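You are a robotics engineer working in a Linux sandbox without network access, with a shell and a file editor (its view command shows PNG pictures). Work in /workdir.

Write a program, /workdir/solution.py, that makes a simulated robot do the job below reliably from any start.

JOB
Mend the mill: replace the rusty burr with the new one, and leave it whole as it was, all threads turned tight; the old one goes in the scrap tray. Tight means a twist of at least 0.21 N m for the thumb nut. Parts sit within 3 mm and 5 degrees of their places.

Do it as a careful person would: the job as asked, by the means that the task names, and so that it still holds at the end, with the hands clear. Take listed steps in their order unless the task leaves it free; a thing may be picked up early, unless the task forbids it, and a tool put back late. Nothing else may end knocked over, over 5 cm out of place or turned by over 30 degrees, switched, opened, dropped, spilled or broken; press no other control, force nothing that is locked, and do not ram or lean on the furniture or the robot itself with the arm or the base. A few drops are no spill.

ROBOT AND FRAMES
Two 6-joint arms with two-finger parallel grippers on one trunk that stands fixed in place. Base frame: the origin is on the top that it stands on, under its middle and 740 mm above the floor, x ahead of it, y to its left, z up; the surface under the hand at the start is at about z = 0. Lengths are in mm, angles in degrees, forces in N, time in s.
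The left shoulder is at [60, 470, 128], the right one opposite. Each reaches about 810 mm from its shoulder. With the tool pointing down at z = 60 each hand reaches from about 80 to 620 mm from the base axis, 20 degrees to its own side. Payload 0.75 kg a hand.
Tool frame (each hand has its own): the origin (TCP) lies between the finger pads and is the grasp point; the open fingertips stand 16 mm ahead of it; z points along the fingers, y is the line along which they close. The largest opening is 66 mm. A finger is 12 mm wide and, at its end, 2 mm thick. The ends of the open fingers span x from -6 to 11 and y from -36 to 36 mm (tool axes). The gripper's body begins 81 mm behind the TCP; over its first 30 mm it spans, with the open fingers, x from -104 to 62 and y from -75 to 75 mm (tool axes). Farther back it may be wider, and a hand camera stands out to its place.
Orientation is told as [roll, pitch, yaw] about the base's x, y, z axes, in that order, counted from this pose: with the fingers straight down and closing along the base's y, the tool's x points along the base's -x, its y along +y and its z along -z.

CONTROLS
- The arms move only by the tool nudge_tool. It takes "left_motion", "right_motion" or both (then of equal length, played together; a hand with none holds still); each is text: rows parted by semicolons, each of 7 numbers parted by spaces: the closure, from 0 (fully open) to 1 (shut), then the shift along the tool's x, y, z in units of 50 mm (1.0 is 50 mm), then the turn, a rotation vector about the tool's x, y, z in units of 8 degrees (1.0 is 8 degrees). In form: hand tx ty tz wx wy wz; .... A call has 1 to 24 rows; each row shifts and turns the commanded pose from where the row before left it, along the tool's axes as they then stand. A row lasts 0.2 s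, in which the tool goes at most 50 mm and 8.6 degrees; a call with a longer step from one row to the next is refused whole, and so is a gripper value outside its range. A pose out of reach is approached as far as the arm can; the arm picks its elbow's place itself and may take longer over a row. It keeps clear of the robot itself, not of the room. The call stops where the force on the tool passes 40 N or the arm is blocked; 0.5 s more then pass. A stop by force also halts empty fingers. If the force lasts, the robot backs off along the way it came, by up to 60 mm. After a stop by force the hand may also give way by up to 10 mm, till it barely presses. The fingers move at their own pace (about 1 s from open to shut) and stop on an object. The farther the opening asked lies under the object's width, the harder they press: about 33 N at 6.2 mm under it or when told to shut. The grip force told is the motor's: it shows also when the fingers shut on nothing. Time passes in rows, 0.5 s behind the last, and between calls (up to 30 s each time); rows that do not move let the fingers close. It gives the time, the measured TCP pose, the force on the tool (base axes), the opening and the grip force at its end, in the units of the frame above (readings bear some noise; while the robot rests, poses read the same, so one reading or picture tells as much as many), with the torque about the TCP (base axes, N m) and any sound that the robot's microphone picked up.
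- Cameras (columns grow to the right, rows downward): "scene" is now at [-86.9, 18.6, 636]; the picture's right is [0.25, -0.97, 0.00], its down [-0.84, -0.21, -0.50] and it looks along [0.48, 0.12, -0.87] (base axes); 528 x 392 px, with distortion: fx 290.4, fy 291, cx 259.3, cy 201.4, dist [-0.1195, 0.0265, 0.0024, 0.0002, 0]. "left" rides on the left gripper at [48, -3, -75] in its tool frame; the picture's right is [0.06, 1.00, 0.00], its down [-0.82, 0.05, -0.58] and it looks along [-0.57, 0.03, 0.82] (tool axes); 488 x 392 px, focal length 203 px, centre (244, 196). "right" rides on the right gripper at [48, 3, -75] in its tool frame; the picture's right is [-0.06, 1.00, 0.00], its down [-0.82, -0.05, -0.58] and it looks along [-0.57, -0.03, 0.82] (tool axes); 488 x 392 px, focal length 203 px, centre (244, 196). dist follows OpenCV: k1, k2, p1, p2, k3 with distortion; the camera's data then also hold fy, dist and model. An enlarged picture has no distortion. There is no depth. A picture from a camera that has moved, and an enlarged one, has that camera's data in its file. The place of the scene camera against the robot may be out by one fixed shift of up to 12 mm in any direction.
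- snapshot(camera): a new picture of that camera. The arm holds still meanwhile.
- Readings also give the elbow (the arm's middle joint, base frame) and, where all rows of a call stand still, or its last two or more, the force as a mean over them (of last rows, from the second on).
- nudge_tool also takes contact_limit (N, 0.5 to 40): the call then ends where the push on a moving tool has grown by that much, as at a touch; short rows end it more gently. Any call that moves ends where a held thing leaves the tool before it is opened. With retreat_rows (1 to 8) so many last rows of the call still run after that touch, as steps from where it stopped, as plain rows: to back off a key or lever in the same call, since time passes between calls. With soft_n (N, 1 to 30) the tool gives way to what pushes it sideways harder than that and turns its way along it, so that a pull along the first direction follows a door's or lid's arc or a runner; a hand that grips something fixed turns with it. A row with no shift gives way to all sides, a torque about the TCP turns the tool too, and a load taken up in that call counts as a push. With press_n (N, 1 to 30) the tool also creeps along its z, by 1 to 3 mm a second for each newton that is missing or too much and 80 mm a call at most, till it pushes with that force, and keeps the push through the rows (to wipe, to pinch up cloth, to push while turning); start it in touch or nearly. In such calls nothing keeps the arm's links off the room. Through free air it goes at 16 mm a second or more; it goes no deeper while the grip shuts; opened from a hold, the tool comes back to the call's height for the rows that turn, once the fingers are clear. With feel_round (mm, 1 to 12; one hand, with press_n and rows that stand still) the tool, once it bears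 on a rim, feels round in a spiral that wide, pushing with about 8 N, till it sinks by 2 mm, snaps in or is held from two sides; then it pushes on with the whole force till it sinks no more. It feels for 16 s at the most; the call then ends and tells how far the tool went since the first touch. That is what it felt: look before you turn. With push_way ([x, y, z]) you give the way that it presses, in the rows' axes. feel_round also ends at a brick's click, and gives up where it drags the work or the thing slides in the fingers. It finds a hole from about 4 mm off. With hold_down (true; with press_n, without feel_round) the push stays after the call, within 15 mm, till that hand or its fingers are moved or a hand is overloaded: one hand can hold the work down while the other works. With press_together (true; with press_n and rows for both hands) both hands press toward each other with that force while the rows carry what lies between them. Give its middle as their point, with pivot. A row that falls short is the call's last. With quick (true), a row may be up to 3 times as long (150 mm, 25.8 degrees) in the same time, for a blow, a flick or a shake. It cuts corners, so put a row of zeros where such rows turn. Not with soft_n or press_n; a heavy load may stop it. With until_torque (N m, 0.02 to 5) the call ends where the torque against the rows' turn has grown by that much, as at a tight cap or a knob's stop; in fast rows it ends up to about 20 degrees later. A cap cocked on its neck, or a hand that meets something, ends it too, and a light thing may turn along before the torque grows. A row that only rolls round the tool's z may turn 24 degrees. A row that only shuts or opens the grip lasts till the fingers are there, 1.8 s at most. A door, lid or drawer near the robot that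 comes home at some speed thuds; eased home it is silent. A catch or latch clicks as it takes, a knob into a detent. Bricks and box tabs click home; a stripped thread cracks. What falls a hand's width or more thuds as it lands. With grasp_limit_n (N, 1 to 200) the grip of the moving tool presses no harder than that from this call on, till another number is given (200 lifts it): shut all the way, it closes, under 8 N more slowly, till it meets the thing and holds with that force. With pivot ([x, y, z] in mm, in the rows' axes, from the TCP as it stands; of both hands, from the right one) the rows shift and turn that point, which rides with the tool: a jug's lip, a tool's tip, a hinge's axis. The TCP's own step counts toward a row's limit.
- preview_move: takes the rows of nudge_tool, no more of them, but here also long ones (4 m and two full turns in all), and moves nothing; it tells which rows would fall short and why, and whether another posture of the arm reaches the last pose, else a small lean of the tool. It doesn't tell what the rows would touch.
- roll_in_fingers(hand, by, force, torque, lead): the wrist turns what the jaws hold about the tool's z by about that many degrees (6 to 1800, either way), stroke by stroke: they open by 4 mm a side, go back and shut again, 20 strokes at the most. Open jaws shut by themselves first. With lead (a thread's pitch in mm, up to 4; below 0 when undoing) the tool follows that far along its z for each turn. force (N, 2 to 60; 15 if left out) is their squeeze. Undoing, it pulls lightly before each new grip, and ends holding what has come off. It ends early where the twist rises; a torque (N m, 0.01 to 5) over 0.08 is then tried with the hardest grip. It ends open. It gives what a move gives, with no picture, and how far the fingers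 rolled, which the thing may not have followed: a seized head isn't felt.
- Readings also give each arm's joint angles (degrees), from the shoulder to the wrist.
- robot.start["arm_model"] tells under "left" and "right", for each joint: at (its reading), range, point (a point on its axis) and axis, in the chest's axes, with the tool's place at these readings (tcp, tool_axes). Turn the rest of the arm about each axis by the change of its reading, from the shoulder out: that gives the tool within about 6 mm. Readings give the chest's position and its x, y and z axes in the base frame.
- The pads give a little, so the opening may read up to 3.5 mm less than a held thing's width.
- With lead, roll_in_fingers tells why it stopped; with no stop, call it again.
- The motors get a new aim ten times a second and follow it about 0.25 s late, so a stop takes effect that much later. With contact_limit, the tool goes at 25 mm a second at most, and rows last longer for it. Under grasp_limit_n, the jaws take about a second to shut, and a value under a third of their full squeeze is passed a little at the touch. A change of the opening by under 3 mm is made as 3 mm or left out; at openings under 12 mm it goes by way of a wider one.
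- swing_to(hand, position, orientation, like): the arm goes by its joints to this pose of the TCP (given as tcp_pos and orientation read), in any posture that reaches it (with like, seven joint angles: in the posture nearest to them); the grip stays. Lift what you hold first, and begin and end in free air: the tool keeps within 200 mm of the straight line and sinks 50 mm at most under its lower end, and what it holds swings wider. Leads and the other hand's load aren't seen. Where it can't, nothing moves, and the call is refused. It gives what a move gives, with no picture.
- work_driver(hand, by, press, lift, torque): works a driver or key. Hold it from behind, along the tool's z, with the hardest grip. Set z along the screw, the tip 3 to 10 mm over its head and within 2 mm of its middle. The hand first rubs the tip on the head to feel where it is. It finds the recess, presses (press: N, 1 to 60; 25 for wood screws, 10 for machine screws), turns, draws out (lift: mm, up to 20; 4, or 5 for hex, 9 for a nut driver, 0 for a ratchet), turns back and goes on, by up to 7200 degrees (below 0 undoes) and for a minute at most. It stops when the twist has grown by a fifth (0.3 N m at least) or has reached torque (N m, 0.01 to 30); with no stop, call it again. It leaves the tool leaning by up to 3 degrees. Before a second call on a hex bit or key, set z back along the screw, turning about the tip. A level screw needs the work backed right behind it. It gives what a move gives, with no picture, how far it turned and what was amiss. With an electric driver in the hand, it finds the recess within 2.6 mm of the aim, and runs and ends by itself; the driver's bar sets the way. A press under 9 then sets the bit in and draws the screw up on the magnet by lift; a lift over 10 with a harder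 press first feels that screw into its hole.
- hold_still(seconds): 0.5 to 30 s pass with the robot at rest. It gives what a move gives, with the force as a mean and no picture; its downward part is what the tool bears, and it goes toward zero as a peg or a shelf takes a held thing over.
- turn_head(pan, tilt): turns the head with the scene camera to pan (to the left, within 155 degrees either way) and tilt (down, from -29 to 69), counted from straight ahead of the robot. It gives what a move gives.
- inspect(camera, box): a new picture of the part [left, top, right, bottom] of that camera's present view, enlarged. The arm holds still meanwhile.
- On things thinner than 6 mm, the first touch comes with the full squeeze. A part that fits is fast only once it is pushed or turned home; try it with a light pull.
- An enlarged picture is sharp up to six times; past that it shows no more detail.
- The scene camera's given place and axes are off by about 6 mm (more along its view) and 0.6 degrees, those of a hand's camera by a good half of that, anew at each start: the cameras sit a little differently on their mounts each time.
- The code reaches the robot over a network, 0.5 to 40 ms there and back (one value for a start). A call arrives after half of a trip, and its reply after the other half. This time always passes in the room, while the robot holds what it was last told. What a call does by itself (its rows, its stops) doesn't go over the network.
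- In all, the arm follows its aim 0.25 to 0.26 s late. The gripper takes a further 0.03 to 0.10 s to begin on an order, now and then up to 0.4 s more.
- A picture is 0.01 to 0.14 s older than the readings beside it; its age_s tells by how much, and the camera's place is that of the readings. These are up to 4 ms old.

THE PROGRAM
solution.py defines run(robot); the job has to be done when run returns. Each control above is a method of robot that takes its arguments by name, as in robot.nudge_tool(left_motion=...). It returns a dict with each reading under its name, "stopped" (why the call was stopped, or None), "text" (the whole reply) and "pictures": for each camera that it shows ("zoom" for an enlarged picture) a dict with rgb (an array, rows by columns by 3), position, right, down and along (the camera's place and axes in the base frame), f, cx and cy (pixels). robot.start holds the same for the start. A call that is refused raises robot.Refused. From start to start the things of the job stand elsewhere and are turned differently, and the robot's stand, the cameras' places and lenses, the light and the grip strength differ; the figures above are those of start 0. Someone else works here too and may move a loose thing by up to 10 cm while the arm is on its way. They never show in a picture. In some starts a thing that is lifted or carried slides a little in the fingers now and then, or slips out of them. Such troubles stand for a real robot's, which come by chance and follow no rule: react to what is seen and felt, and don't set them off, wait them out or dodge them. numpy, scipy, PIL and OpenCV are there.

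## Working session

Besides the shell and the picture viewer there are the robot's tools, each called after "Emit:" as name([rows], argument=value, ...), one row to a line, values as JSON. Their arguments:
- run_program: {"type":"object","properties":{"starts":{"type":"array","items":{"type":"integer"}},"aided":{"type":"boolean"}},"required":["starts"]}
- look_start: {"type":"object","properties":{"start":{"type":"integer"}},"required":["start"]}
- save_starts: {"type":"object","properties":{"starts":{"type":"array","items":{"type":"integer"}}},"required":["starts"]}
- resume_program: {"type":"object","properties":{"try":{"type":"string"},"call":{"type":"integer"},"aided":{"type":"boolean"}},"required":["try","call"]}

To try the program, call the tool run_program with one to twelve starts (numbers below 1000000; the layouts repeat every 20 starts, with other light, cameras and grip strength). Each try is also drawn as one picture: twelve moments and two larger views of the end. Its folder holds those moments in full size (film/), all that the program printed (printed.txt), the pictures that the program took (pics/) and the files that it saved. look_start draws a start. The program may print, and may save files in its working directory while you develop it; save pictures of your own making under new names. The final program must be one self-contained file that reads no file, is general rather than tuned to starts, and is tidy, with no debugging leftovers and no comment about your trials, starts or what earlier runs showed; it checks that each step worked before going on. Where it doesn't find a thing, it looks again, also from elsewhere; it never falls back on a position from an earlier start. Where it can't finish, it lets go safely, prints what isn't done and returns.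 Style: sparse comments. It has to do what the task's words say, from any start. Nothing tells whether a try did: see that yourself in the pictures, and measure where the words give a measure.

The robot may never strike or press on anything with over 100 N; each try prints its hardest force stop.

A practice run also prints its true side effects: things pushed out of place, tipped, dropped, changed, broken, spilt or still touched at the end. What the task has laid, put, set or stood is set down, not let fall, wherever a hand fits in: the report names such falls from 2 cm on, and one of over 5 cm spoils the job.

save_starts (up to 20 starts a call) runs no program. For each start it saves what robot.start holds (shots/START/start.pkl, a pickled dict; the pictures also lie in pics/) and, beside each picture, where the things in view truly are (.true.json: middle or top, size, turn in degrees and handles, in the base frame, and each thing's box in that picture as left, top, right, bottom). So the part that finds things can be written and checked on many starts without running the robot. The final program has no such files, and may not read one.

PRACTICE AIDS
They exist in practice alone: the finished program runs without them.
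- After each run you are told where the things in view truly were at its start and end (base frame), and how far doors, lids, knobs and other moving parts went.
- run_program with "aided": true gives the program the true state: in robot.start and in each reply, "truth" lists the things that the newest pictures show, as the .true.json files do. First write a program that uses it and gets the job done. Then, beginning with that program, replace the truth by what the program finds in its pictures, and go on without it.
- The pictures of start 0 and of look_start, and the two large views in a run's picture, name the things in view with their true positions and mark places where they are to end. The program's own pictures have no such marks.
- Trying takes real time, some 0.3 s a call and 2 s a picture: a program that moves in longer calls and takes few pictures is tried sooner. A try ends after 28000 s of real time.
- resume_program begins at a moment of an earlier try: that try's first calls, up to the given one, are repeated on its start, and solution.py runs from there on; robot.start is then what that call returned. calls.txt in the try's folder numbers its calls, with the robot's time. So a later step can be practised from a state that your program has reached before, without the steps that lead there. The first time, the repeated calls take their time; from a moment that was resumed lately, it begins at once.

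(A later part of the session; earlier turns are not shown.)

```bash
cd /workdir && cat src/a_geom.py src/b_shapes.py src/e_table.py
```

```text
"""Replaces the rusty burr of a coffee mill with the new one and puts the mill together again."""
from itertools import product

import cv2
import numpy as np
from scipy.optimize import least_squares
from scipy.spatial.transform import Rotation

DOWN = np.diag([-1.0, 1.0, -1.0])


class Trouble(Exception):
    """A step that could not be done."""


class Slip(Trouble):
    """A part is not where it should be, in the fingers or out of them."""


class Stuck(Trouble):
    """A part does not move along the shaft."""


class Astray(Trouble):
    """The mill or the tray has been moved."""


# ---------------------------------------------------------------- geometry (mm, degrees)

def frame(R=None, p=(0, 0, 0)):
    T = np.eye(4)
    if R is not None:
        T[:3, :3] = R
    T[:3, 3] = p
    return T


def inv(T):
    return frame(T[:3, :3].T, -T[:3, :3].T @ T[:3, 3])


def apply(T, P):
    return np.asarray(P, float) @ T[:3, :3].T + T[:3, 3]


def turn(v):
    return Rotation.from_rotvec(v, degrees=True).as_matrix()


def rotvec(R):
    return Rotation.from_matrix(R).as_rotvec(degrees=True)


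def unit(v):
    v = np.asarray(v, float)
    return v / np.maximum(np.linalg.norm(v, axis=-1, keepdims=True), 1e-9)


def norm(v):
    return float(np.linalg.norm(v))


def wrap(angle):
    return (angle + 180) % 360 - 180


def bearing(v):
    return float(np.degrees(np.arctan2(v[1], v[0])))


def upright(x=0.0, y=0.0, z=0.0, yaw=0.0):
    return frame(turn([0, 0, yaw]), [x, y, z])


def tilt(T):
    return float(np.degrees(np.arccos(np.clip(T[2, 2], -1, 1))))


def hand_at(p, yaw, pitch=0.0):
    """Tool pose with the fingers down, leaning forward along the yaw by pitch."""
    return frame(turn([0, 0, yaw]) @ turn([0, -pitch, 0]) @ DOWN, p)


def gap(A, B):
    """Shift and turn from A to B, in the outer frame's axes."""
    return np.r_[B[:3, 3] - A[:3, 3], rotvec(B[:3, :3] @ A[:3, :3].T)]


def moved(T, d):
    d = np.r_[d, np.zeros(6 - len(d))]
    return frame(turn(d[3:]) @ T[:3, :3], T[:3, 3] + d[:3])


def raised(T, dz):
    return moved(T, [0, 0, dz])


def erect(T, height=0.0):
    """T set upright about the point at that height on its z."""
    return upright(*apply(T, [0, 0, height]) - [0, 0, height], bearing(T[:3, 0]))


def jog(T, d, height=0.0):
    """T shifted and turned in its own axes, about the point at that height on its z."""
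    R, pivot = turn(d[3:]), np.array([0, 0, height])
    return T @ frame(R, d[:3] + pivot - R @ pivot)


class Shape:
    """A body as a turned profile and boxes, with the edges that show in a picture."""

    def __init__(self, profile=(), boxes=(), circles=(), sides=(), lines=(), rods=(), mid=0.0):
        self.profile, self.boxes, self.mid = profile, boxes, mid
        self.circles, self.sides, self.lines, self.rods = circles, sides, lines, rods

    def edges(self, eye, scale):
        """Rows of point and tangent, about five pixels apart."""
        out = [np.zeros((0, 6))]

        def line(a, b):
            n = int(np.clip(norm(b - a) * scale / 5, 2, 80))
            out.append(np.c_[a + (np.arange(n)[:, None] + 0.5) / n * (b - a), np.tile(unit(b - a), (n, 1))])

        for r, z, *centre in self.circles:
            n = int(np.clip(2 * np.pi * r * scale / 5, 16, 200))
            c, s = np.cos(np.arange(n) * 2 * np.pi / n), np.sin(np.arange(n) * 2 * np.pi / n)
            out.append(np.c_[r * c + sum(centre), r * s, np.full(n, z), -s, c, np.zeros(n)])
        for r0, z0, r1, z1, *centre in self.sides:
            axis = np.array([sum(centre), 0.0])
            q = (r0 + (r1 - r0) * (eye[2] - z0) / (z1 - z0)) / max(norm(eye[:2] - axis), 1e-6)
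            for sign in (-1, 1) if abs(q) < 0.98 else ():
                a = np.radians(bearing(eye[:2] - axis)) + sign * np.arccos(q)
                u = np.array([np.cos(a), np.sin(a)])
                line(np.r_[axis + r0 * u, z0], np.r_[axis + r1 * u, z1])
        for a, b in self.lines:
            line(np.array(a, float), np.array(b, float))
        for a, b, r, n1, n2 in self.rods:
            n = unit(np.cross(b - a, a - eye))
            n *= np.sign(n @ (n1 + n2))
            if min(n @ n1, n @ n2) > 0:
                line(a + r * n, b + r * n)
        return np.vstack(out)

    def hides(self, eye, P):
        d = P - eye
        end = 1 - 1.2 / np.linalg.norm(d, axis=1)
        d = np.where(np.abs(d) < 1e-9, 1e-9, d)
        hit = np.zeros(len(P), bool)
        for (r0, z0), (r1, z1) in zip(self.profile[:-1], self.profile[1:]):
            if z0 == z1:
                t = (z0 - eye[2]) / d[:, 2]
                r = np.hypot(eye[0] + t * d[:, 0], eye[1] + t * d[:, 1])
                hit |= (t > 0) & (t < end) & (r > min(r0, r1)) & (r < max(r0, r1))
                continue
            slope = (r1 - r0) / (z1 - z0)
            r = r0 + slope * (eye[2] - z0)
            a = d[:, 0] ** 2 + d[:, 1] ** 2 - (slope * d[:, 2]) ** 2 + 1e-12
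            b = d[:, :2] @ eye[:2] - slope * d[:, 2] * r
            disc = b * b - a * (eye[:2] @ eye[:2] - r * r)
            for sign in (-1, 1):
                t = (-b + sign * np.sqrt(np.abs(disc))) / a
                z = eye[2] + t * d[:, 2]
                hit |= (disc > 0) & (t > 0) & (t < end) & (z > min(z0, z1)) & (z < max(z0, z1))
        for low, high in self.boxes:
            ta, tb = (np.array(low) - eye) / d, (np.array(high) - eye) / d
            t0, t1 = np.minimum(ta, tb).max(1), np.maximum(ta, tb).min(1)
            hit |= (t0 < t1) & (t0 > 0) & (t0 < end)
        return hit

    def distance(self, P):
        """How near the nearest of the points comes to the body."""
        out = [np.maximum(np.array(low) - P, P - high).max(1) for low, high in self.boxes]
        if self.profile:
            r, z = np.array(self.profile).T
            out.append(np.max([np.hypot(P[:, 0], P[:, 1]) - r.max(), z.min() - P[:, 2], P[:, 2] - z.max()], 0))
        return float(np.min(out))

    def extent(self, T):
        """The lowest and the highest z of the body at that pose."""
        z = [apply(T, corners(box))[:, 2] for box in self.boxes]
        z += [T[2, 3] + T[2, 2] * h + np.array([-r, r]) * norm(T[2, :2]) for r, h in self.profile]
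        return float(np.concatenate(z).min()), float(np.concatenate(z).max())


def corners(box):
    return np.array(list(product(*zip(*box))), float)


def slab(half, z0, z1, r):
    """The rounded long edges of a square plate."""
    rods, h = [], half - r
    for k in range(4):
        R = turn([0, 0, 90 * k])
        for z, up in ((z1 - r, 1), (z0 + r, -1)):
            rods.append((R @ [h, 3 - h, z], R @ [h, h - 3, z], r, R[:, 0], np.array([0, 0, up])))
    return rods


def square(half, z, half_y=None):
    c = [(sx * half, sy * (half_y or half), z) for sx, sy in ((1, 1), (-1, 1), (-1, -1), (1, -1))]
    return list(zip(c, c[1:] + c[:1]))


def finger_edges(width):
    lines = []
    for side in (-1, 1):
        a, b, c, d, e = ([x, side * (width / 2 - 0.13 + y), z] for x, y, z in
                         ((14.3, 15.9, -15), (8.9, 1.5, 15), (8.9, 0, 15), (-1.1, 0, 15), (-19.4, 5.2, -35)))
        lines += [(a, b), (c, d), (d, e)]
    return Shape(lines=lines)


def finger_bulk(width):
    boxes, y = [], width / 2 - 0.8
    for x0, x1, thick, z0, z1 in ((-5, 11.5, 7.5, 6, 16), (-9, 13.5, 13, -4, 6), (-13, 15, 18, -15, -4),
                                  (-21, 19, 28, -35, -15), (-32, 24, 50, -70, -35)):
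        boxes += [((x0, y, z0), (x1, y + thick, z1)), ((x0, -y - thick, z0), (x1, -y, z1))]
    return Shape(boxes=boxes)



def box_edges(box):
    return [(a, b) for step in (4, 2, 1) for k, (a, b) in enumerate(zip(corners(box), corners(box)[step:]))
            if not k & step]


HUB, BAR = ((-10.3, -10.3, 0), (10.3, 10.3, 10)), ((10.3, -5.9, 0), (88, 5.9, 5))
MILL = Shape(profile=[(31.5, 93), (31.5, 97), (29, 97), (29, 93), (12, 93), (12, 97), (5, 97)],
             boxes=[((-74, -74, 0), (74, 74, 9)), ((-57, -57, 0), (57, 57, 86)), ((-62, -62, 86), (62, 62, 92))],
             circles=[(31.5, 97), (31.5, 93), (29, 97), (29, 93), (12, 97)],
             rods=slab(75, 0, 10, 3) + slab(63, 85, 93, 3), mid=90)
SHAFT = Shape(profile=[(5, 97), (5, 178), (2.9, 178), (2.9, 197), (1.9, 198), (0, 198)],
              boxes=[((-3.3, -3.3, 178), (3.3, 3.3, 187.8))], circles=[(5, 178), (1.9, 198)],
              sides=[(5, 100, 5, 178), (2.85, 189, 2.85, 196.5)],
              lines=box_edges(((-3.5, -3.5, 178), (3.5, 3.5, 188))), mid=170)
BURR = Shape(profile=[(5.45, 0), (18.6, 0), (18.6, 14.2), (10.8, 28), (5.45, 28), (5.45, 0)],
             circles=[(18.6, 0.2), (10.8, 28), (5.45, 28), (5.45, 0)],
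             sides=[(18.6, 1, 18.6, 14), (18.6, 14.2, 10.8, 28)], mid=14)
RING = Shape(profile=[(21, 0), (27, 0), (27, 32), (25.5, 34), (15.3, 34), (15.3, 28), (21, 0)],
             circles=[(27, 32), (25.5, 34), (15.3, 34), (27, 0)], sides=[(27, 1, 27, 32)], mid=25)
HOPPER = Shape(profile=[(28, 8), (28, 0), (30.6, 0), (30.6, 8), (52, 37), (52, 51), (49, 51), (49, 37),
                        (30.5, 8.1), (19, 8.1)],
               circles=[(52, 51), (49, 51), (52, 37), (49, 37), (30.5, 8.1), (19, 8.1), (30.6, 0), (30.6, 8)],
               sides=[(52, 37, 52, 51), (30.6, 8, 52, 37), (30.6, 0, 30.6, 8)], mid=35)
CRANK = Shape(boxes=[HUB, BAR, ((73, -9, 12), (91, 9, 34))], circles=[(12.9, 31.6, 82.3)],
              lines=box_edges(HUB) + box_edges(BAR)[:4] + square(3.75, 10),
              sides=[(5.6, 6, 12.9, 20.3, 82.3), (12.9, 20.3, 12.9, 31.6, 82.3)], mid=5)
NUT = Shape(profile=[(3.2, 0), (8, 0), (8, 5), (13.9, 5), (13.9, 16), (3.2, 16), (3.2, 0)],
            circles=[(13.9, 16), (3.2, 16), (13.9, 5), (8, 0), (3.2, 0)],
            sides=[(13.9, 5, 13.9, 16), (8, 0, 8, 5)], mid=12)
TRAY = Shape(boxes=[((-60, y, 0), (60, y + 2, 23)) for y in (-50, 48)]
             + [((x, -50, 0), (x + 2, 50, 23)) for x in (-60, 58)],
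             lines=[((-48, y, 24), (48, y, 24)) for y in (-50, 50)] + [((x, -38, 24), (x, 38, 24)) for x in (-60, 60)],
             mid=24)
MAST = Shape(profile=[(45, 0), (45, 700)])
ARM_BASE = Shape(profile=[(100, 0), (100, 130)])
HAND_BODY = np.array([*product((-104, -62, -20, 20, 62), (-75, -38, 0, 38, 75), (-81, -111)),
                      *product((-45, 0, 45), (-45, 0, 45), (-150, -200))], float)


# ---------------------------------------------------------------- the table, seen from above

# A tint is a range of hue, of saturation and of brightness, against the table's white.
STEEL = (-180, 180), (0, 0.22), (0.2, 0.85)
BRASS = (28, 62), (0.35, 2), (0.25, 9)
RUST = (5, 32), (0.35, 2), (0.15, 0.9)
IRON = (-180, 180), (0, 0.3), (0, 0.45)
RED = (-14, 14), (0.4, 2), (0.3, 9)


class Map:
    """A picture laid flat at a height: where the table is bare, and what stands out on it."""

    CELL = 3.0

    def __init__(self, pic, z=0.0):
        self.xy = np.stack(np.meshgrid(np.arange(-200, 700, self.CELL), np.arange(-800, 800, self.CELL),
                                       indexing='ij'), -1)
        uv = pic.project(np.dstack([self.xy, np.full(self.xy.shape[:2], z)])).astype(np.float32)
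        self.seen = pic.inside(uv) & (cv2.remap(pic.rgb.max(2), uv, None, cv2.INTER_NEAREST) > 0)
        rgb = cv2.remap(pic.img, uv, None, cv2.INTER_LINEAR)
        light = rgb[self.seen].min(1)
        rgb = rgb / np.median(rgb[self.seen][light >= np.percentile(light, 65)], 0)
        self.hue, self.colour, self.light = cv2.split(cv2.cvtColor(rgb.astype(np.float32), cv2.COLOR_RGB2HSV))
        steep = cv2.morphologyEx(self.light, cv2.MORPH_GRADIENT, np.ones((3, 3)))
        self.bare = self.seen & (self.colour < 0.16) & (self.light > 0.5) & (steep < 0.09)
        self.room = self.depth(self.bare)
        self.top = self.depth(self.depth(self.room < 45) < 45 + 150) > 150

    def depth(self, mask):
        """How far each cell lies inside the mask."""
        return np.minimum(cv2.distanceTransform(mask.astype(np.uint8), cv2.DIST_L2, 5), 999) * self.CELL

    def cell(self, p):
        index = np.round((np.asarray(p)[:2] - self.xy[0, 0]) / self.CELL).astype(int)
        return tuple(np.clip(index, 0, np.array(self.seen.shape) - 1))

    def tinted(self, tint):
        mask = self.seen.copy()
        for value, (low, high) in zip((wrap(self.hue), self.colour, self.light), tint):
            mask &= (value >= low) & (value <= high)
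        return mask

    def tray(self):
        mask = cv2.morphologyEx(self.tinted(RED).astype(np.uint8), cv2.MORPH_CLOSE, np.ones((5, 5)))
        count, label, stats, _ = cv2.connectedComponentsWithStats(mask)
        for k in np.flatnonzero(stats[:, cv2.CC_STAT_AREA] * self.CELL ** 2 > 7000):
            centre, size, yaw = cv2.minAreaRect(self.xy[label == k].astype(np.float32))
            if abs(max(size) - 122) < 18 and abs(min(size) - 102) < 18:
                return upright(*centre, 0, yaw + 90 * (size[0] < size[1]))
        return None

    def blobs(self, tint, radius):
        """Scores and places, best first, where a patch of that tint and size stands out."""
        mask = self.tinted(tint) & (self.room < 6)
        half = int(2 * radius / self.CELL)
        r = np.hypot(*np.mgrid[-half:half + 1, -half:half + 1]) * self.CELL / radius
        inner, outer = r < 0.9, (r > 1.4) & (r < 2)
        score = cv2.filter2D(mask.astype(np.float32), -1, inner / inner.sum())
        score -= cv2.filter2D((mask | (self.light < 0.3)).astype(np.float32), -1, 1.2 * outer / outer.sum())
        found = []
        while score.max() > 0.1 and len(found) < 40:
            peak = np.unravel_index(score.argmax(), score.shape)
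            found.append((float(score[peak]), self.xy[peak]))
            cv2.circle(score, (int(peak[1]), int(peak[0])), half, 0, -1)
        return found
```

```bash
cd /workdir && cat src/c_vision.py src/d_arm.py src/dev.py
```

```text
# ---------------------------------------------------------------- vision

class Thing:
    """A shape with its pose on another thing, in a hand or in the room."""

    def __init__(self, name, shape, T, on=None):
        self.name, self.shape, self.T, self.on = name, shape, T, on
        self.matches = np.zeros(0)

    def pose(self):
        return self.T if self.on is None else self.on.pose() @ self.T

    def put_on(self, on):
        self.T = self.pose() if on is None else inv(on.pose()) @ self.pose()
        self.on = on


class Picture:
    def __init__(self, data, T=None):
        self.rgb = data['rgb']
        self.h, self.w = self.rgb.shape[:2]
        self.f, self.c = data['f'], np.array([data['cx'], data['cy']]) - 0.5
        if data.get('dist') is not None:
            K = np.array([[self.f, 0, self.c[0]], [0, data.get('fy', self.f), self.c[1]], [0, 0, 1]])
            plain = np.array([[self.f, 0, self.c[0]], [0, self.f, self.c[1]], [0, 0, 1]])
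            self.rgb = cv2.undistort(self.rgb, K, np.array(data['dist'], float), None, plain)
        axes = np.array([data['right'], data['down'], data['along']], float).T
        self.T = frame(Rotation.from_matrix(axes).as_matrix(), data['position']) if T is None else T
        self.img = cv2.GaussianBlur(self.rgb.astype(np.float32), (0, 0), 0.8)
        self.maps = {}

    def project(self, P):
        P = (np.asarray(P, float) - self.T[:3, 3]) @ self.T[:3, :3]
        return self.c + self.f * P[..., :2] / np.maximum(P[..., 2:], 1.0)

    def ray(self, uv):
        return self.T[:3, :3] @ unit(np.r_[uv - self.c, self.f])

    def on_level(self, uv, z):
        d = self.ray(uv)
        return self.T[:3, 3] + d * (z - self.T[2, 3]) / min(d[2], -1e-3)

    def inside(self, uv, margin=3):
        return (uv > margin).all(-1) & (uv < [self.w - 1 - margin, self.h - 1 - margin]).all(-1)

    def box_round(self, P, zoom):
        half = np.array([self.w, self.h]) / zoom / 2
        uv = np.clip(self.project(P), half, [self.w, self.h] - half)
        return [int(round(v)) for v in (*(uv - half), *(uv + half))]

    def outline(self, things, others=()):
        """Rows of thing number, point on the thing, pixel and edge normal for the edges in view."""
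        bodies = [(t.shape, t.pose()) for t in (*things, *(o for o in others if o not in things))]
        out = []
        for i, (shape, T) in enumerate(bodies[:len(things)]):
            eye = apply(inv(T), self.T[:3, 3])
            E = shape.edges(eye, self.f / max(norm(eye - [0, 0, shape.mid]), 60))
            E = E[self.inside(self.project(apply(T, E[:, :3])))]
            for other, To in bodies:
                E = E[~other.hides(apply(inv(To), self.T[:3, 3]), apply(inv(To) @ T, E[:, :3]))]
            uv = self.project(apply(T, E[:, :3]))
            along = unit(self.project(apply(T, E[:, :3] + 0.1 * E[:, 3:])) - uv)
            out.append(np.c_[np.full(len(E), i), E[:, :3], uv, along[:, 1], -along[:, 0]])
        return np.vstack(out)

    def edges_across(self, S, reach):
        """Places and strengths of the edges met along each outline point's normal."""
        s = np.arange(-reach - 1, reach + 2, dtype=np.float32)
        uv, n, colour = S[:, None, 4:6], S[:, None, 6:8], 0
        for aside in (-1.5, 0, 1.5):
            xy = (uv + aside * n[..., ::-1] * [-1, 1] + s[None, :, None] * n).astype(np.float32)
            colour = colour + cv2.remap(self.img, xy[..., 0], xy[..., 1], cv2.INTER_LINEAR,
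                                        borderMode=cv2.BORDER_REPLICATE) / 3
        g = np.linalg.norm(colour[:, 2:] - colour[:, :-2], axis=2) / 2
        a, b, c = g[:, :-2], g[:, 1:-1], g[:, 2:]
        peak = (b > a) & (b >= c)
        at = s[2:-2] + np.where(peak, 0.5 * (a - c) / np.minimum(a - 2 * b + c, -1e-6), 0)
        return at, np.where(peak, b ** 2 / (b ** 2 + 16), 0)

    def edge_maps(self, blur):
        if blur not in self.maps:
            gx, gy = (cv2.Sobel(self.img, cv2.CV_32F, i, 1 - i) / 8 for i in (1, 0))
            xx, xy, yy = (gx * gx).sum(2), (gx * gy).sum(2), (gy * gy).sum(2)
            self.maps[blur] = []
            for a in np.arange(12) * np.pi / 6:
                m = np.maximum((np.cos(a) * (xx - yy) + 2 * np.sin(a) * xy) / (xx + yy + 25), 0) ** 2
                m = cv2.dilate(m.astype(np.float32), np.ones((3, 3)))
                self.maps[blur].append(cv2.GaussianBlur(m, (0, 0), blur))
        return self.maps[blur]

    def best_shift(self, S, reach, blur=1.5):
        """The shift in pixels that lays the outline best on the picture's edges, and its score."""
        if len(S) < 12:
            return np.zeros(2), 0.0
        S, size = S[::1 + len(S) // 400], 2 * reach + 1
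        maps = [cv2.copyMakeBorder(m, *[reach] * 4, cv2.BORDER_CONSTANT, value=0.1) for m in self.edge_maps(blur)]
        total = np.zeros((size, size), np.float32)
        bins = np.round(np.arctan2(S[:, 7], S[:, 6]) * 12 / np.pi).astype(int) % 12
        for (u, v), b in zip(np.round(S[:, 4:6]).astype(int), bins):
            total += maps[b][v:v + size, u:u + size]
        v, u = np.unravel_index(total.argmax(), total.shape)
        return np.array([u - reach, v - reach], float), float(total.max()) / len(S)


def seek(pic, root, things, guesses, reach, others=(), level=True, blur=1.5):
    """Poses of root, best first, from sliding each guess over the picture.

    A level search keeps the guess's height; otherwise it is swung about the camera.
    """
    kept, found = root.T, []
    base = np.eye(4) if root.on is None else root.on.pose()
    for T in guesses:
        for span in (reach, 5):
            root.T = inv(base) @ T
            shift, score = pic.best_shift(pic.outline(things, others), span, blur)
            middle = apply(T, [0, 0, root.shape.mid])
            uv = pic.project(middle)
            if level:
                T = moved(T, pic.on_level(uv + shift, middle[2]) - middle)
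            else:
                R = turn(np.degrees(np.cross(pic.ray(uv), pic.ray(uv + shift))))
                T = frame(R, pic.T[:3, 3] - R @ pic.T[:3, 3]) @ T
        found.append((score, T))
    root.T = kept
    return sorted(found, key=lambda f: -f[0])


def fit(pics, free, things, others=(), widths=(4, 2.5, 1.5, 1.0)):
    """Moves the free things (each with its spread in shift and turn) till the edges of things match.

    Returns the information matrix of the motion; each thing keeps how well its edge points matched.
    """
    start = {t: t.T for t in free}
    spread = np.concatenate([np.array(s, float) for s in free.values()])
    used = np.flatnonzero(spread)

    def place(x):
        d = np.zeros(len(spread))
        d[used] = x
        for t, step in zip(free, d.reshape(-1, 6)):
            t.T = jog(start[t], step, t.shape.mid)

    def offsets(x):
        place(x)
        poses, out = np.array([t.pose() for t in things]), []
        for pic, S in views:
            T = poses[S[:, 0].astype(int)]
            P = np.einsum('nij,nj->ni', T[:, :3, :3], S[:, 1:4]) + T[:, :3, 3]
            out.append(((pic.project(P) - S[:, 4:6]) * S[:, 6:8]).sum(1))
        return np.concatenate(out)

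    x, prior = np.zeros(len(used)), np.diag(spread[used] ** -2.0)
    for width in widths:
        views = [(pic, S) for pic in pics for S in [pic.outline(things, others)] if len(S)]
        if not views:
            for t in things:
                t.matches = np.zeros(0)
            return prior
        met = [pic.edges_across(S, int(3 * width + 2)) for pic, S in views]
        at, strength = (np.vstack([m[k] for m in met]) for k in (0, 1))
        J = np.array([offsets(x + e) for e in 1e-3 * np.eye(len(x))]).T / 1e-3
        d = np.zeros(len(at))
        for _ in range(5):
            like = strength * np.exp(-0.5 * ((at - d[:, None]) / width) ** 2)
            total = like.sum(1) + 1e-9
            weighted = J.T * total / (total + 0.15) / (4 * width ** 2)
            H = weighted @ J + prior
            step = np.linalg.solve(H, weighted @ ((like * at).sum(1) / total - d) - prior @ x)
            x, d = x + step, d + J @ step
        place(x)
    owner = np.concatenate([S[:, 0] for _, S in views])
    for i, t in enumerate(things):
        t.matches = like.max(1)[owner == i]
    return H


def share(*things):
    """The share of these things' edges that their last fit found."""
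    matches = np.concatenate([t.matches for t in things])
    return float(matches.sum() / (len(matches) + 8))


# ---------------------------------------------------------------- arms

WRIST = 200.0


class Chain:
    """Kinematics of one arm, from the model that the robot gives."""

    def __init__(self, start, hand):
        model = start['arm_model'][hand]
        chest = frame(np.array(start['chest axes'], float).T, start['chest position'])
        self.used = [i for i, axis in enumerate(model['axis']) if np.any(axis)]
        self.at, self.range, point, axis = (np.array(model[k], float)[self.used]
                                            for k in ('at', 'range', 'point', 'axis'))
        # The left arm is a mirror image of the right; its joints are counted like the right one's.
        self.sense = np.where([True, False, False, True, False, True], np.sign(axis[0, 2]), 1)
        self.at, self.range = self.at * self.sense, np.sort(self.range * self.sense[:, None])
        self.point, self.axis = apply(chest, point), unit(axis * self.sense[:, None]) @ chest[:3, :3].T
        axes = Rotation.from_matrix(np.array(model['tool_axes'], float).T).as_matrix()
        self.home = chest @ frame(axes, model['tcp'])

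    def forward(self, q):
        """The tool's pose, its Jacobian and the joints' places."""
        T, joints = np.eye(4), []
        for R, axis, point in zip(turn(self.axis * (q - self.at)[:, None]), self.axis, self.point):
            joints.append((T[:3, :3] @ axis, apply(T, point)))
            T = T @ frame(R, point - R @ point)
        T = T @ self.home
        axis, point = np.array(joints).transpose(1, 0, 2)
        return T, np.c_[np.radians(np.cross(axis, T[:3, 3] - point)), axis].T, point

    def inverse(self, goal, q):
        weight = np.array([1, 1, 1, 4, 4, 4.0])
        for _ in range(40):
            T, J, _ = self.forward(q)
            miss, J = gap(T, goal) * weight, J * weight[:, None]
            if np.abs(miss).max() < 0.01:
                return q
            step = np.linalg.solve(J.T @ J + 0.02 * np.eye(6), J.T @ miss)
            q = q + step * min(1, 20 / np.abs(step).max())
        return None


class Arm:
    """One arm. Poses given to it are true poses; it allows for its joints' offsets, sag and friction."""

    def __init__(self, robot, hand):
        self.robot, self.hand = robot, hand
        self.chain = Chain(robot.start, hand)
        self.shoulder = self.chain.point[1]
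        self.offsets, self.base, self.closure, self.views = np.zeros(6), np.eye(4), 0.0, []
        self.lag = np.c_[np.zeros(6), [0.15, 0.42, 0.42, 0.15, 0.25, 0.15]]
        self.doubt = np.tile(np.diag([0.7, 0.08]) ** 2, (6, 1, 1))
        self.fingers = Thing('fingers', None, np.eye(4), self)
        self.update(robot.start)
        self.rest()
        self.begin_descent()
        self.view = Picture(robot.start['pictures'][hand])
        self.mount = inv(self.read) @ self.view.T

    def update(self, reply):
        self.state = {k: v for k, v in reply.items() if k != 'pictures'}
        R = Rotation.from_euler('xyz', reply[self.hand + '_orientation'], degrees=True).as_matrix()
        self.read = frame(R @ DOWN, reply[self.hand + '_tcp_pos'])
        q = np.array(reply[self.hand + '_joint angles'], float)[self.chain.used] * self.chain.sense
        exact = self.chain.inverse(self.read, q)
        self.q = q if exact is None else exact
        self.true = self.base @ self.chain.forward(self.q + self.offsets)[0]
        self.width = reply[self.hand + '_gripper_width']
        self.fingers.shape = finger_bulk(self.width)
        self.force = np.array(reply[self.hand + '_contact_force'])
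        self.twist = float(np.array(reply[self.hand + '_ft_torque']) @ self.read[:3, 2])
        show(self)  #DEV

    def pose(self):
        return self.true

    def rest(self):
        """After a call that chose its own end, the command stands where the arm is."""
        self.aim, self.goal, self.side = self.read, self.true, np.zeros(6)

    def azimuth(self, p):
        return bearing(p[:2] - self.shoulder[:2])

    def joints_for(self, T, near=None):
        """Joint readings at which the tool is truly at T, or None."""
        T = inv(self.base) @ T
        if near is None:
            near = np.array([self.azimuth(apply(T, [0, 0, -200])), 0, 90, 0, 80, 0])
            near[5] = wrap(near[0] - bearing(T[:3, 1]) + 90)
        q = self.chain.inverse(T, near + self.offsets)
        return None if q is None else q - self.offsets

    def reaches(self, *poses, margin=4):
        low, high = np.maximum(self.chain.range[:, 0], [-180, -180, 22, -85, 8, -180]), self.chain.range[:, 1]
        for T in poses:
            q = self.joints_for(T)
            if q is None or (q < low + margin).any() or (q > high - margin).any() or q[3] > 85:
                return False
        return True

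    def forearm(self, T):
        joints = apply(self.base, self.chain.forward(self.joints_for(T) + self.offsets)[2])
        return np.linspace(joints[2], joints[4], 14)

    def send(self, aims, **options):
        """Plays a row for each commanded pose; tells whether all of them were played."""
        rows = []
        for T in aims:
            start, d = self.aim, gap(self.aim, T)
            rolled = norm(np.cross(d[3:], T[:3, 2])) < 0.01
            n = int(max(norm(d[:3]) / 49, norm(d[3:]) / (24.01 if rolled else 8.5))) + 1
            for k in range(n):
                last, self.aim = self.aim, moved(start, d * (k + 1) / n)
                step = inv(last) @ self.aim
                rows.append([self.closure, *step[:3, 3] / 50, *rotvec(step[:3, :3]) / 8])
        for first in range(0, len(rows), 24):
            text = '; '.join(' '.join('%.5f' % v for v in row) for row in rows[first:first + 24])
            try:
                self.update(self.robot.nudge_tool(**{self.hand + '_motion': text}, **options))
            except self.robot.Refused as refusal:
                raise Trouble('a move was refused: %s' % refusal)
            if self.state['stopped']:
                self.rest()
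                return False
        return True

    def move(self, *poses, step=35.0, free=True):
        """Goes through the poses on straight lines. A free move also teaches it the joints' lag."""
        aims, last, q, side = [], self.true, self.q, self.side
        for end in poses:
            d = gap(last, end)
            rows = max(norm(d[:3]) / step, norm(d[3:]) / min(5.5, 1 + step / 4))
            n = int(np.ceil(1.5 * rows)) if rows > 1 else 1
            for t in np.arange(1, n + 1) / n:
                ahead = self.joints_for(moved(last, d * t * t * (3 - 2 * t)), q)
                if ahead is None:
                    raise Trouble('a pose is out of reach')
                side, q = np.where(np.abs(ahead - q) > 0.015, np.sign(ahead - q), side), ahead
                aims.append(self.chain.forward(q + self.lag[:, 0] + self.lag[:, 1] * side)[0])
            last = end
        self.goal, self.side = last, side
        self.doubt[:, 0, 0] += 0.03 ** 2 + (0.01 * np.abs(q - self.q).max()) ** 2
        if not self.send(aims + aims[-1:]):
            raise (Slip if 'left the tool' in self.state['stopped'] else Trouble)(self.state['stopped'])
        log('   miss', self.miss(), 'lag', self.lag.T.ravel(), free)  #DEV
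        if norm(self.miss()) > 25:
            raise Trouble('the %s arm did not get there' % self.hand)
        for lag, doubt, way, short in zip(self.lag, self.doubt, side, q - self.q) if free else ():
            h = np.array([1, way])
            gain = doubt @ h / (h @ doubt @ h + 0.07 ** 2)
            lag[:] = np.clip(lag + gain * short, [-3, 0.03], [3, 0.9])
            doubt -= np.outer(gain, h @ doubt)

    def miss(self):
        return gap(self.goal, self.true)

    def settle(self, T, within=0.8, tries=4, step=10.0):
        """Moves to T and trims till the tool rests that near to it."""
        for _ in range(tries):
            self.move(T, step=step)
            miss = self.miss()
            if max(norm(miss[:2]), abs(miss[2]) / 2, norm(miss[3:])) < within:
                break

    def swung(self, T, d):
        """T with the tool shifted sideways by the wrist alone, which has less friction than the arm."""
        shift = T[:3, :3].T @ np.r_[d, -(d @ T[:2, 2]) / min(T[2, 2], -0.5)] * np.degrees(1) / WRIST
        return jog(T, np.array([0, 0, 0, -shift[1], shift[0], 0]), -WRIST)

    def begin_descent(self):
        self.trim, self.slack = np.zeros(2), None

    def sink(self, T, centre=False):
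        """One step of a steady descent. Returns how far the tool is held up beyond its usual lag."""
        drop = self.goal[2, 3] - T[2, 3]
        self.move(self.swung(T, self.trim), step=6, free=False)
        short = self.miss()[2]
        self.slack = np.clip(short, 1, 3.5) if self.slack is None else min(short, self.slack + 0.08 * abs(drop))
        if centre and short - self.slack < 1:
            self.trim = np.clip(self.trim - 0.7 * gap(T, self.true)[:2], -2.5, 2.5)
        return short - self.slack

    def stir(self, radius, rock):
        """Feels round in a spiral. Returns how far the tool is then still held up."""
        T, t = self.goal, np.arange(1, 23) / 22
        circle = np.c_[np.cos(19 * t), np.sin(19 * t)] * radius * (0.25 + 0.75 * t[:, None])
        poses = [self.swung(T, d) @ upright(yaw=a) for d, a in zip(circle, rock * np.sin(28 * t))]
        self.move(*poses, T, step=10, free=False)
        return self.miss()[2] - self.slack

    def roll(self, by, advance=0.0, rate=23.9, **options):
        """Turns about the tool's z while it goes on along it."""
        n, start = int(np.ceil(abs(by) / rate)), self.aim
        self.goal = self.goal @ upright(0, 0, advance, by)
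        return self.send([start @ upright(0, 0, advance * t, by * t) for t in np.arange(1, n + 1) / n], **options)

    def grip(self, width, **options):
        self.closure = float(np.clip(1 - width / 66, 0, 1))
        self.send([self.aim] * 2, **options)

    def feel(self):
        self.update(self.robot.hold_still(seconds=0.5))
        return self.twist

    def look(self, at=None, zoom=1.0):
        T = self.view.T = self.true @ self.mount
        if at is None:
            return Picture(self.robot.snapshot(camera=self.hand)['pictures'][self.hand], T)
        return Picture(self.robot.inspect(camera=self.hand, box=self.view.box_round(at, zoom))['pictures']['zoom'], T)

    def find_mount(self):
        """Measures where the camera sits from the dark fingers against the light table."""
        pic = self.look(apply(self.true, [0, 0, 0]), 2)
        grey = pic.img.max(2, keepdims=True)
        dark = np.percentile(grey, 15)
        pic.img = np.repeat(np.clip(grey, dark + 35, dark + 150), 3, 2)
        tips, along = Thing('fingertips', finger_edges(self.width), self.true), pic.T[:3, 2]
        best = (0.0, self.true)
        for depth in range(-12, 13, 3):
            tips.T = moved(self.true, depth * along)
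            shift, _ = pic.best_shift(pic.outline([tips]), 35)
            tips.T = moved(tips.T, pic.T[:3, :2] @ shift * 98 / pic.f)
            fit([pic], {tips: [4, 4, 4, 0.3, 0.3, 0.3]}, [tips], widths=(5, 3, 2, 1.2))
            best = max(best, (share(tips), tips.T), key=lambda b: b[0])
        tips.T = best[1]
        note('mount', [pic], [tips], best[0], (inv(best[1]) @ pic.T)[:3, 3])  #DEV
        if best[0] > 0.78:
            self.mount = inv(best[1]) @ pic.T
        return best[0] > 0.78

    def learn(self, seen, information, anchor, height):
        """Adds a view of the anchor, seen at another pose than its own, and fits the joints' offsets anew."""
        known = np.linalg.inv(np.linalg.inv(information) + np.diag([0.5, 0.5, 0.5, 0.15, 0.15, 0.2]) ** 2)
        self.views.append((self.q, inv(self.true) @ seen, np.linalg.cholesky(known).T))
        pivot = upright(z=height)

        def base(v):
            return upright(*anchor[:2, 3] + v[6:8], v[8]) @ upright(yaw=v[9]) @ upright(*-anchor[:2, 3])

        def misses(v):
            out = [v / [1.2, 0.6, 0.8, 2.5, 2, 3, 12, 12, 1.0, 2]]
            for q, relative, weight in self.views:
                T = base(v) @ self.chain.forward(q + v[:6])[0] @ relative
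                out.append(weight @ gap(np.eye(4), inv(anchor @ pivot) @ T @ pivot))
            return np.concatenate(out)

        v = least_squares(misses, np.zeros(10), loss='soft_l1', f_scale=3).x
        self.offsets, self.base = v[:6], base(v)
        self.update(self.state)
        self.goal = self.true
        log('learn', self.hand, v, misses(v)[10:].round(1))  #DEV


class Head:
    """The scene camera."""

    def __init__(self, robot):
        self.robot, self.error = robot, np.eye(4)
        self.view = Picture(robot.start['pictures']['scene'])

    def look(self, at=None, zoom=1.0):
        if at is None:
            pic = self.view = Picture(self.robot.snapshot(camera='scene')['pictures']['scene'])
        else:
            pic = Picture(self.robot.inspect(camera='scene', box=self.view.box_round(at, zoom))['pictures']['zoom'])
        pic.T = self.error @ pic.T
        return pic
import pickle, base64, time, zlib
np.set_printoptions(precision=2, suppress=True, linewidth=220)
DEV = dict(n=0, calls=0, truth=None, save=True, t0=time.time())
def log(*a):
    with open('log.txt', 'a') as f:
        f.write('[%d] ' % DEV['calls'] + ' '.join(('%.2f' % x) if isinstance(x, (float, np.floating)) else str(x) for x in a) + '\n')
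def show(arm):
    r, h = arm.state, arm.hand
    log('   .', h[0], r['time_s'], arm.true[:3, 3], np.array(r[h + '_orientation']), 'F', arm.force, 'tw %.2f' % arm.twist, 'w', arm.width, r[h + '_gripper_force'], *[l[:230] for l in r['text'].split('\n') if l and not l.startswith(('left_', 'right_', 'chest', 'head', 'time', 'left joints', 'right joints'))])
def overlay(pic, things, others=()):
    im = pic.rgb[:, :, ::-1].copy()
    if things:
        for row in pic.outline(things, others):
            u, v = np.round(row[4:6]).astype(int)
            im[v:v + 2, u:u + 2] = [(255, 0, 255), (0, 255, 0), (255, 255, 0), (0, 0, 255), (255, 0, 0), (0, 128, 255), (255, 255, 255), (128, 0, 255)][int(row[0]) % 8]
    return im
def note(tag, pics, things, *a, others=()):
    DEV['n'] += 1
    log('NOTE', DEV['n'], tag, *a)
    if not DEV['save']: return
    for k, pic in enumerate(pics):
        cv2.imwrite('n%03d_%d_%s.jpg' % (DEV['n'], k, tag.replace(' ', '_')), overlay(pic, things, others))
    rec = dict(tag=tag, pics=[dict(jpg=cv2.imencode('.jpg', p.rgb, [1, 96])[1], f=p.f, c=p.c, T=p.T) for p in pics], things=[(t.name, t.pose()) for t in things], others=[(t.name, t.pose()) for t in others],
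               width=[(t.on.width, t.pose()) for t in others if t.name == 'fingers'], truth=DEV['truth'])
    pickle.dump(rec, open('n%03d.pkl' % DEV['n'], 'wb'))
def truth(name):
    for t in DEV['truth'] or []:
        if t['name'] == name: return t
def tlog(*things):
    for th in things:
        t = truth({'hopper': 'bean hopper', 'crank': 'mill crank', 'mill': 'coffee mill'}.get(th.name, th.name))
        if t: log('TRUTH', th.name, t['centre'], t['yaw'], t['tilt'], 'mill', (truth('coffee mill') or {}).get('centre'))
class Spy:
    def __init__(s, robot, start=None):
        s.robot, s.start, s.Refused = robot, start or robot.start, robot.Refused
        DEV['truth'] = robot.start.get('truth')
    def __getattr__(s, name):
        def call(**kw):
            r = getattr(s.robot, name)(**kw)
            DEV['calls'] += 1
            if r.get('truth'): DEV['truth'] = r['truth']
            return r
        return call
class Pk(pickle.Pickler):
    def persistent_id(s, o):
        if isinstance(o, Spy): return 'robot'
        if isinstance(o, type) and o.__name__ in globals() and globals()[o.__name__] is o: return 'cls ' + o.__name__
        if o is ANY_YAW: return 'cls ANY_YAW'
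        if isinstance(o, Shape):
            for k, v in globals().items():
                if v is o: return 'cls ' + k
def checkpoint(job, tag):
    import io
    for v in [a.view for a in job.arms] + [job.head.view]: v.maps = {}; v.img = None
    m = job.map
    if m is not None: m.hue = m.colour = m.light = None; m.xy = m.xy.astype(np.float32)
    b = io.BytesIO(); Pk(b).dump((job, DEV['calls'], DEV['n']))
    open('ck_%s.bin' % tag.replace(' ', '_'), 'wb').write(zlib.compress(b.getvalue(), 1))
    if DEV.get('start') is None:
        DEV['start'] = 1; pickle.dump(job.robot.start, open('start.pkl', 'wb'))
    log('CHECKPOINT', tag, 'real %.0f' % (time.time() - DEV['t0']))
def restore(robot):
    import io
    start, blob = pickle.loads(zlib.decompress(base64.b64decode(STATE)))
    spy = Spy(robot, start)
    class U(pickle.Unpickler):
        def persistent_load(s, pid): return spy if pid == 'robot' else globals()[pid[4:]]
    job, DEV['calls'], DEV['n'] = U(io.BytesIO(zlib.decompress(blob))).load()
    return job
```

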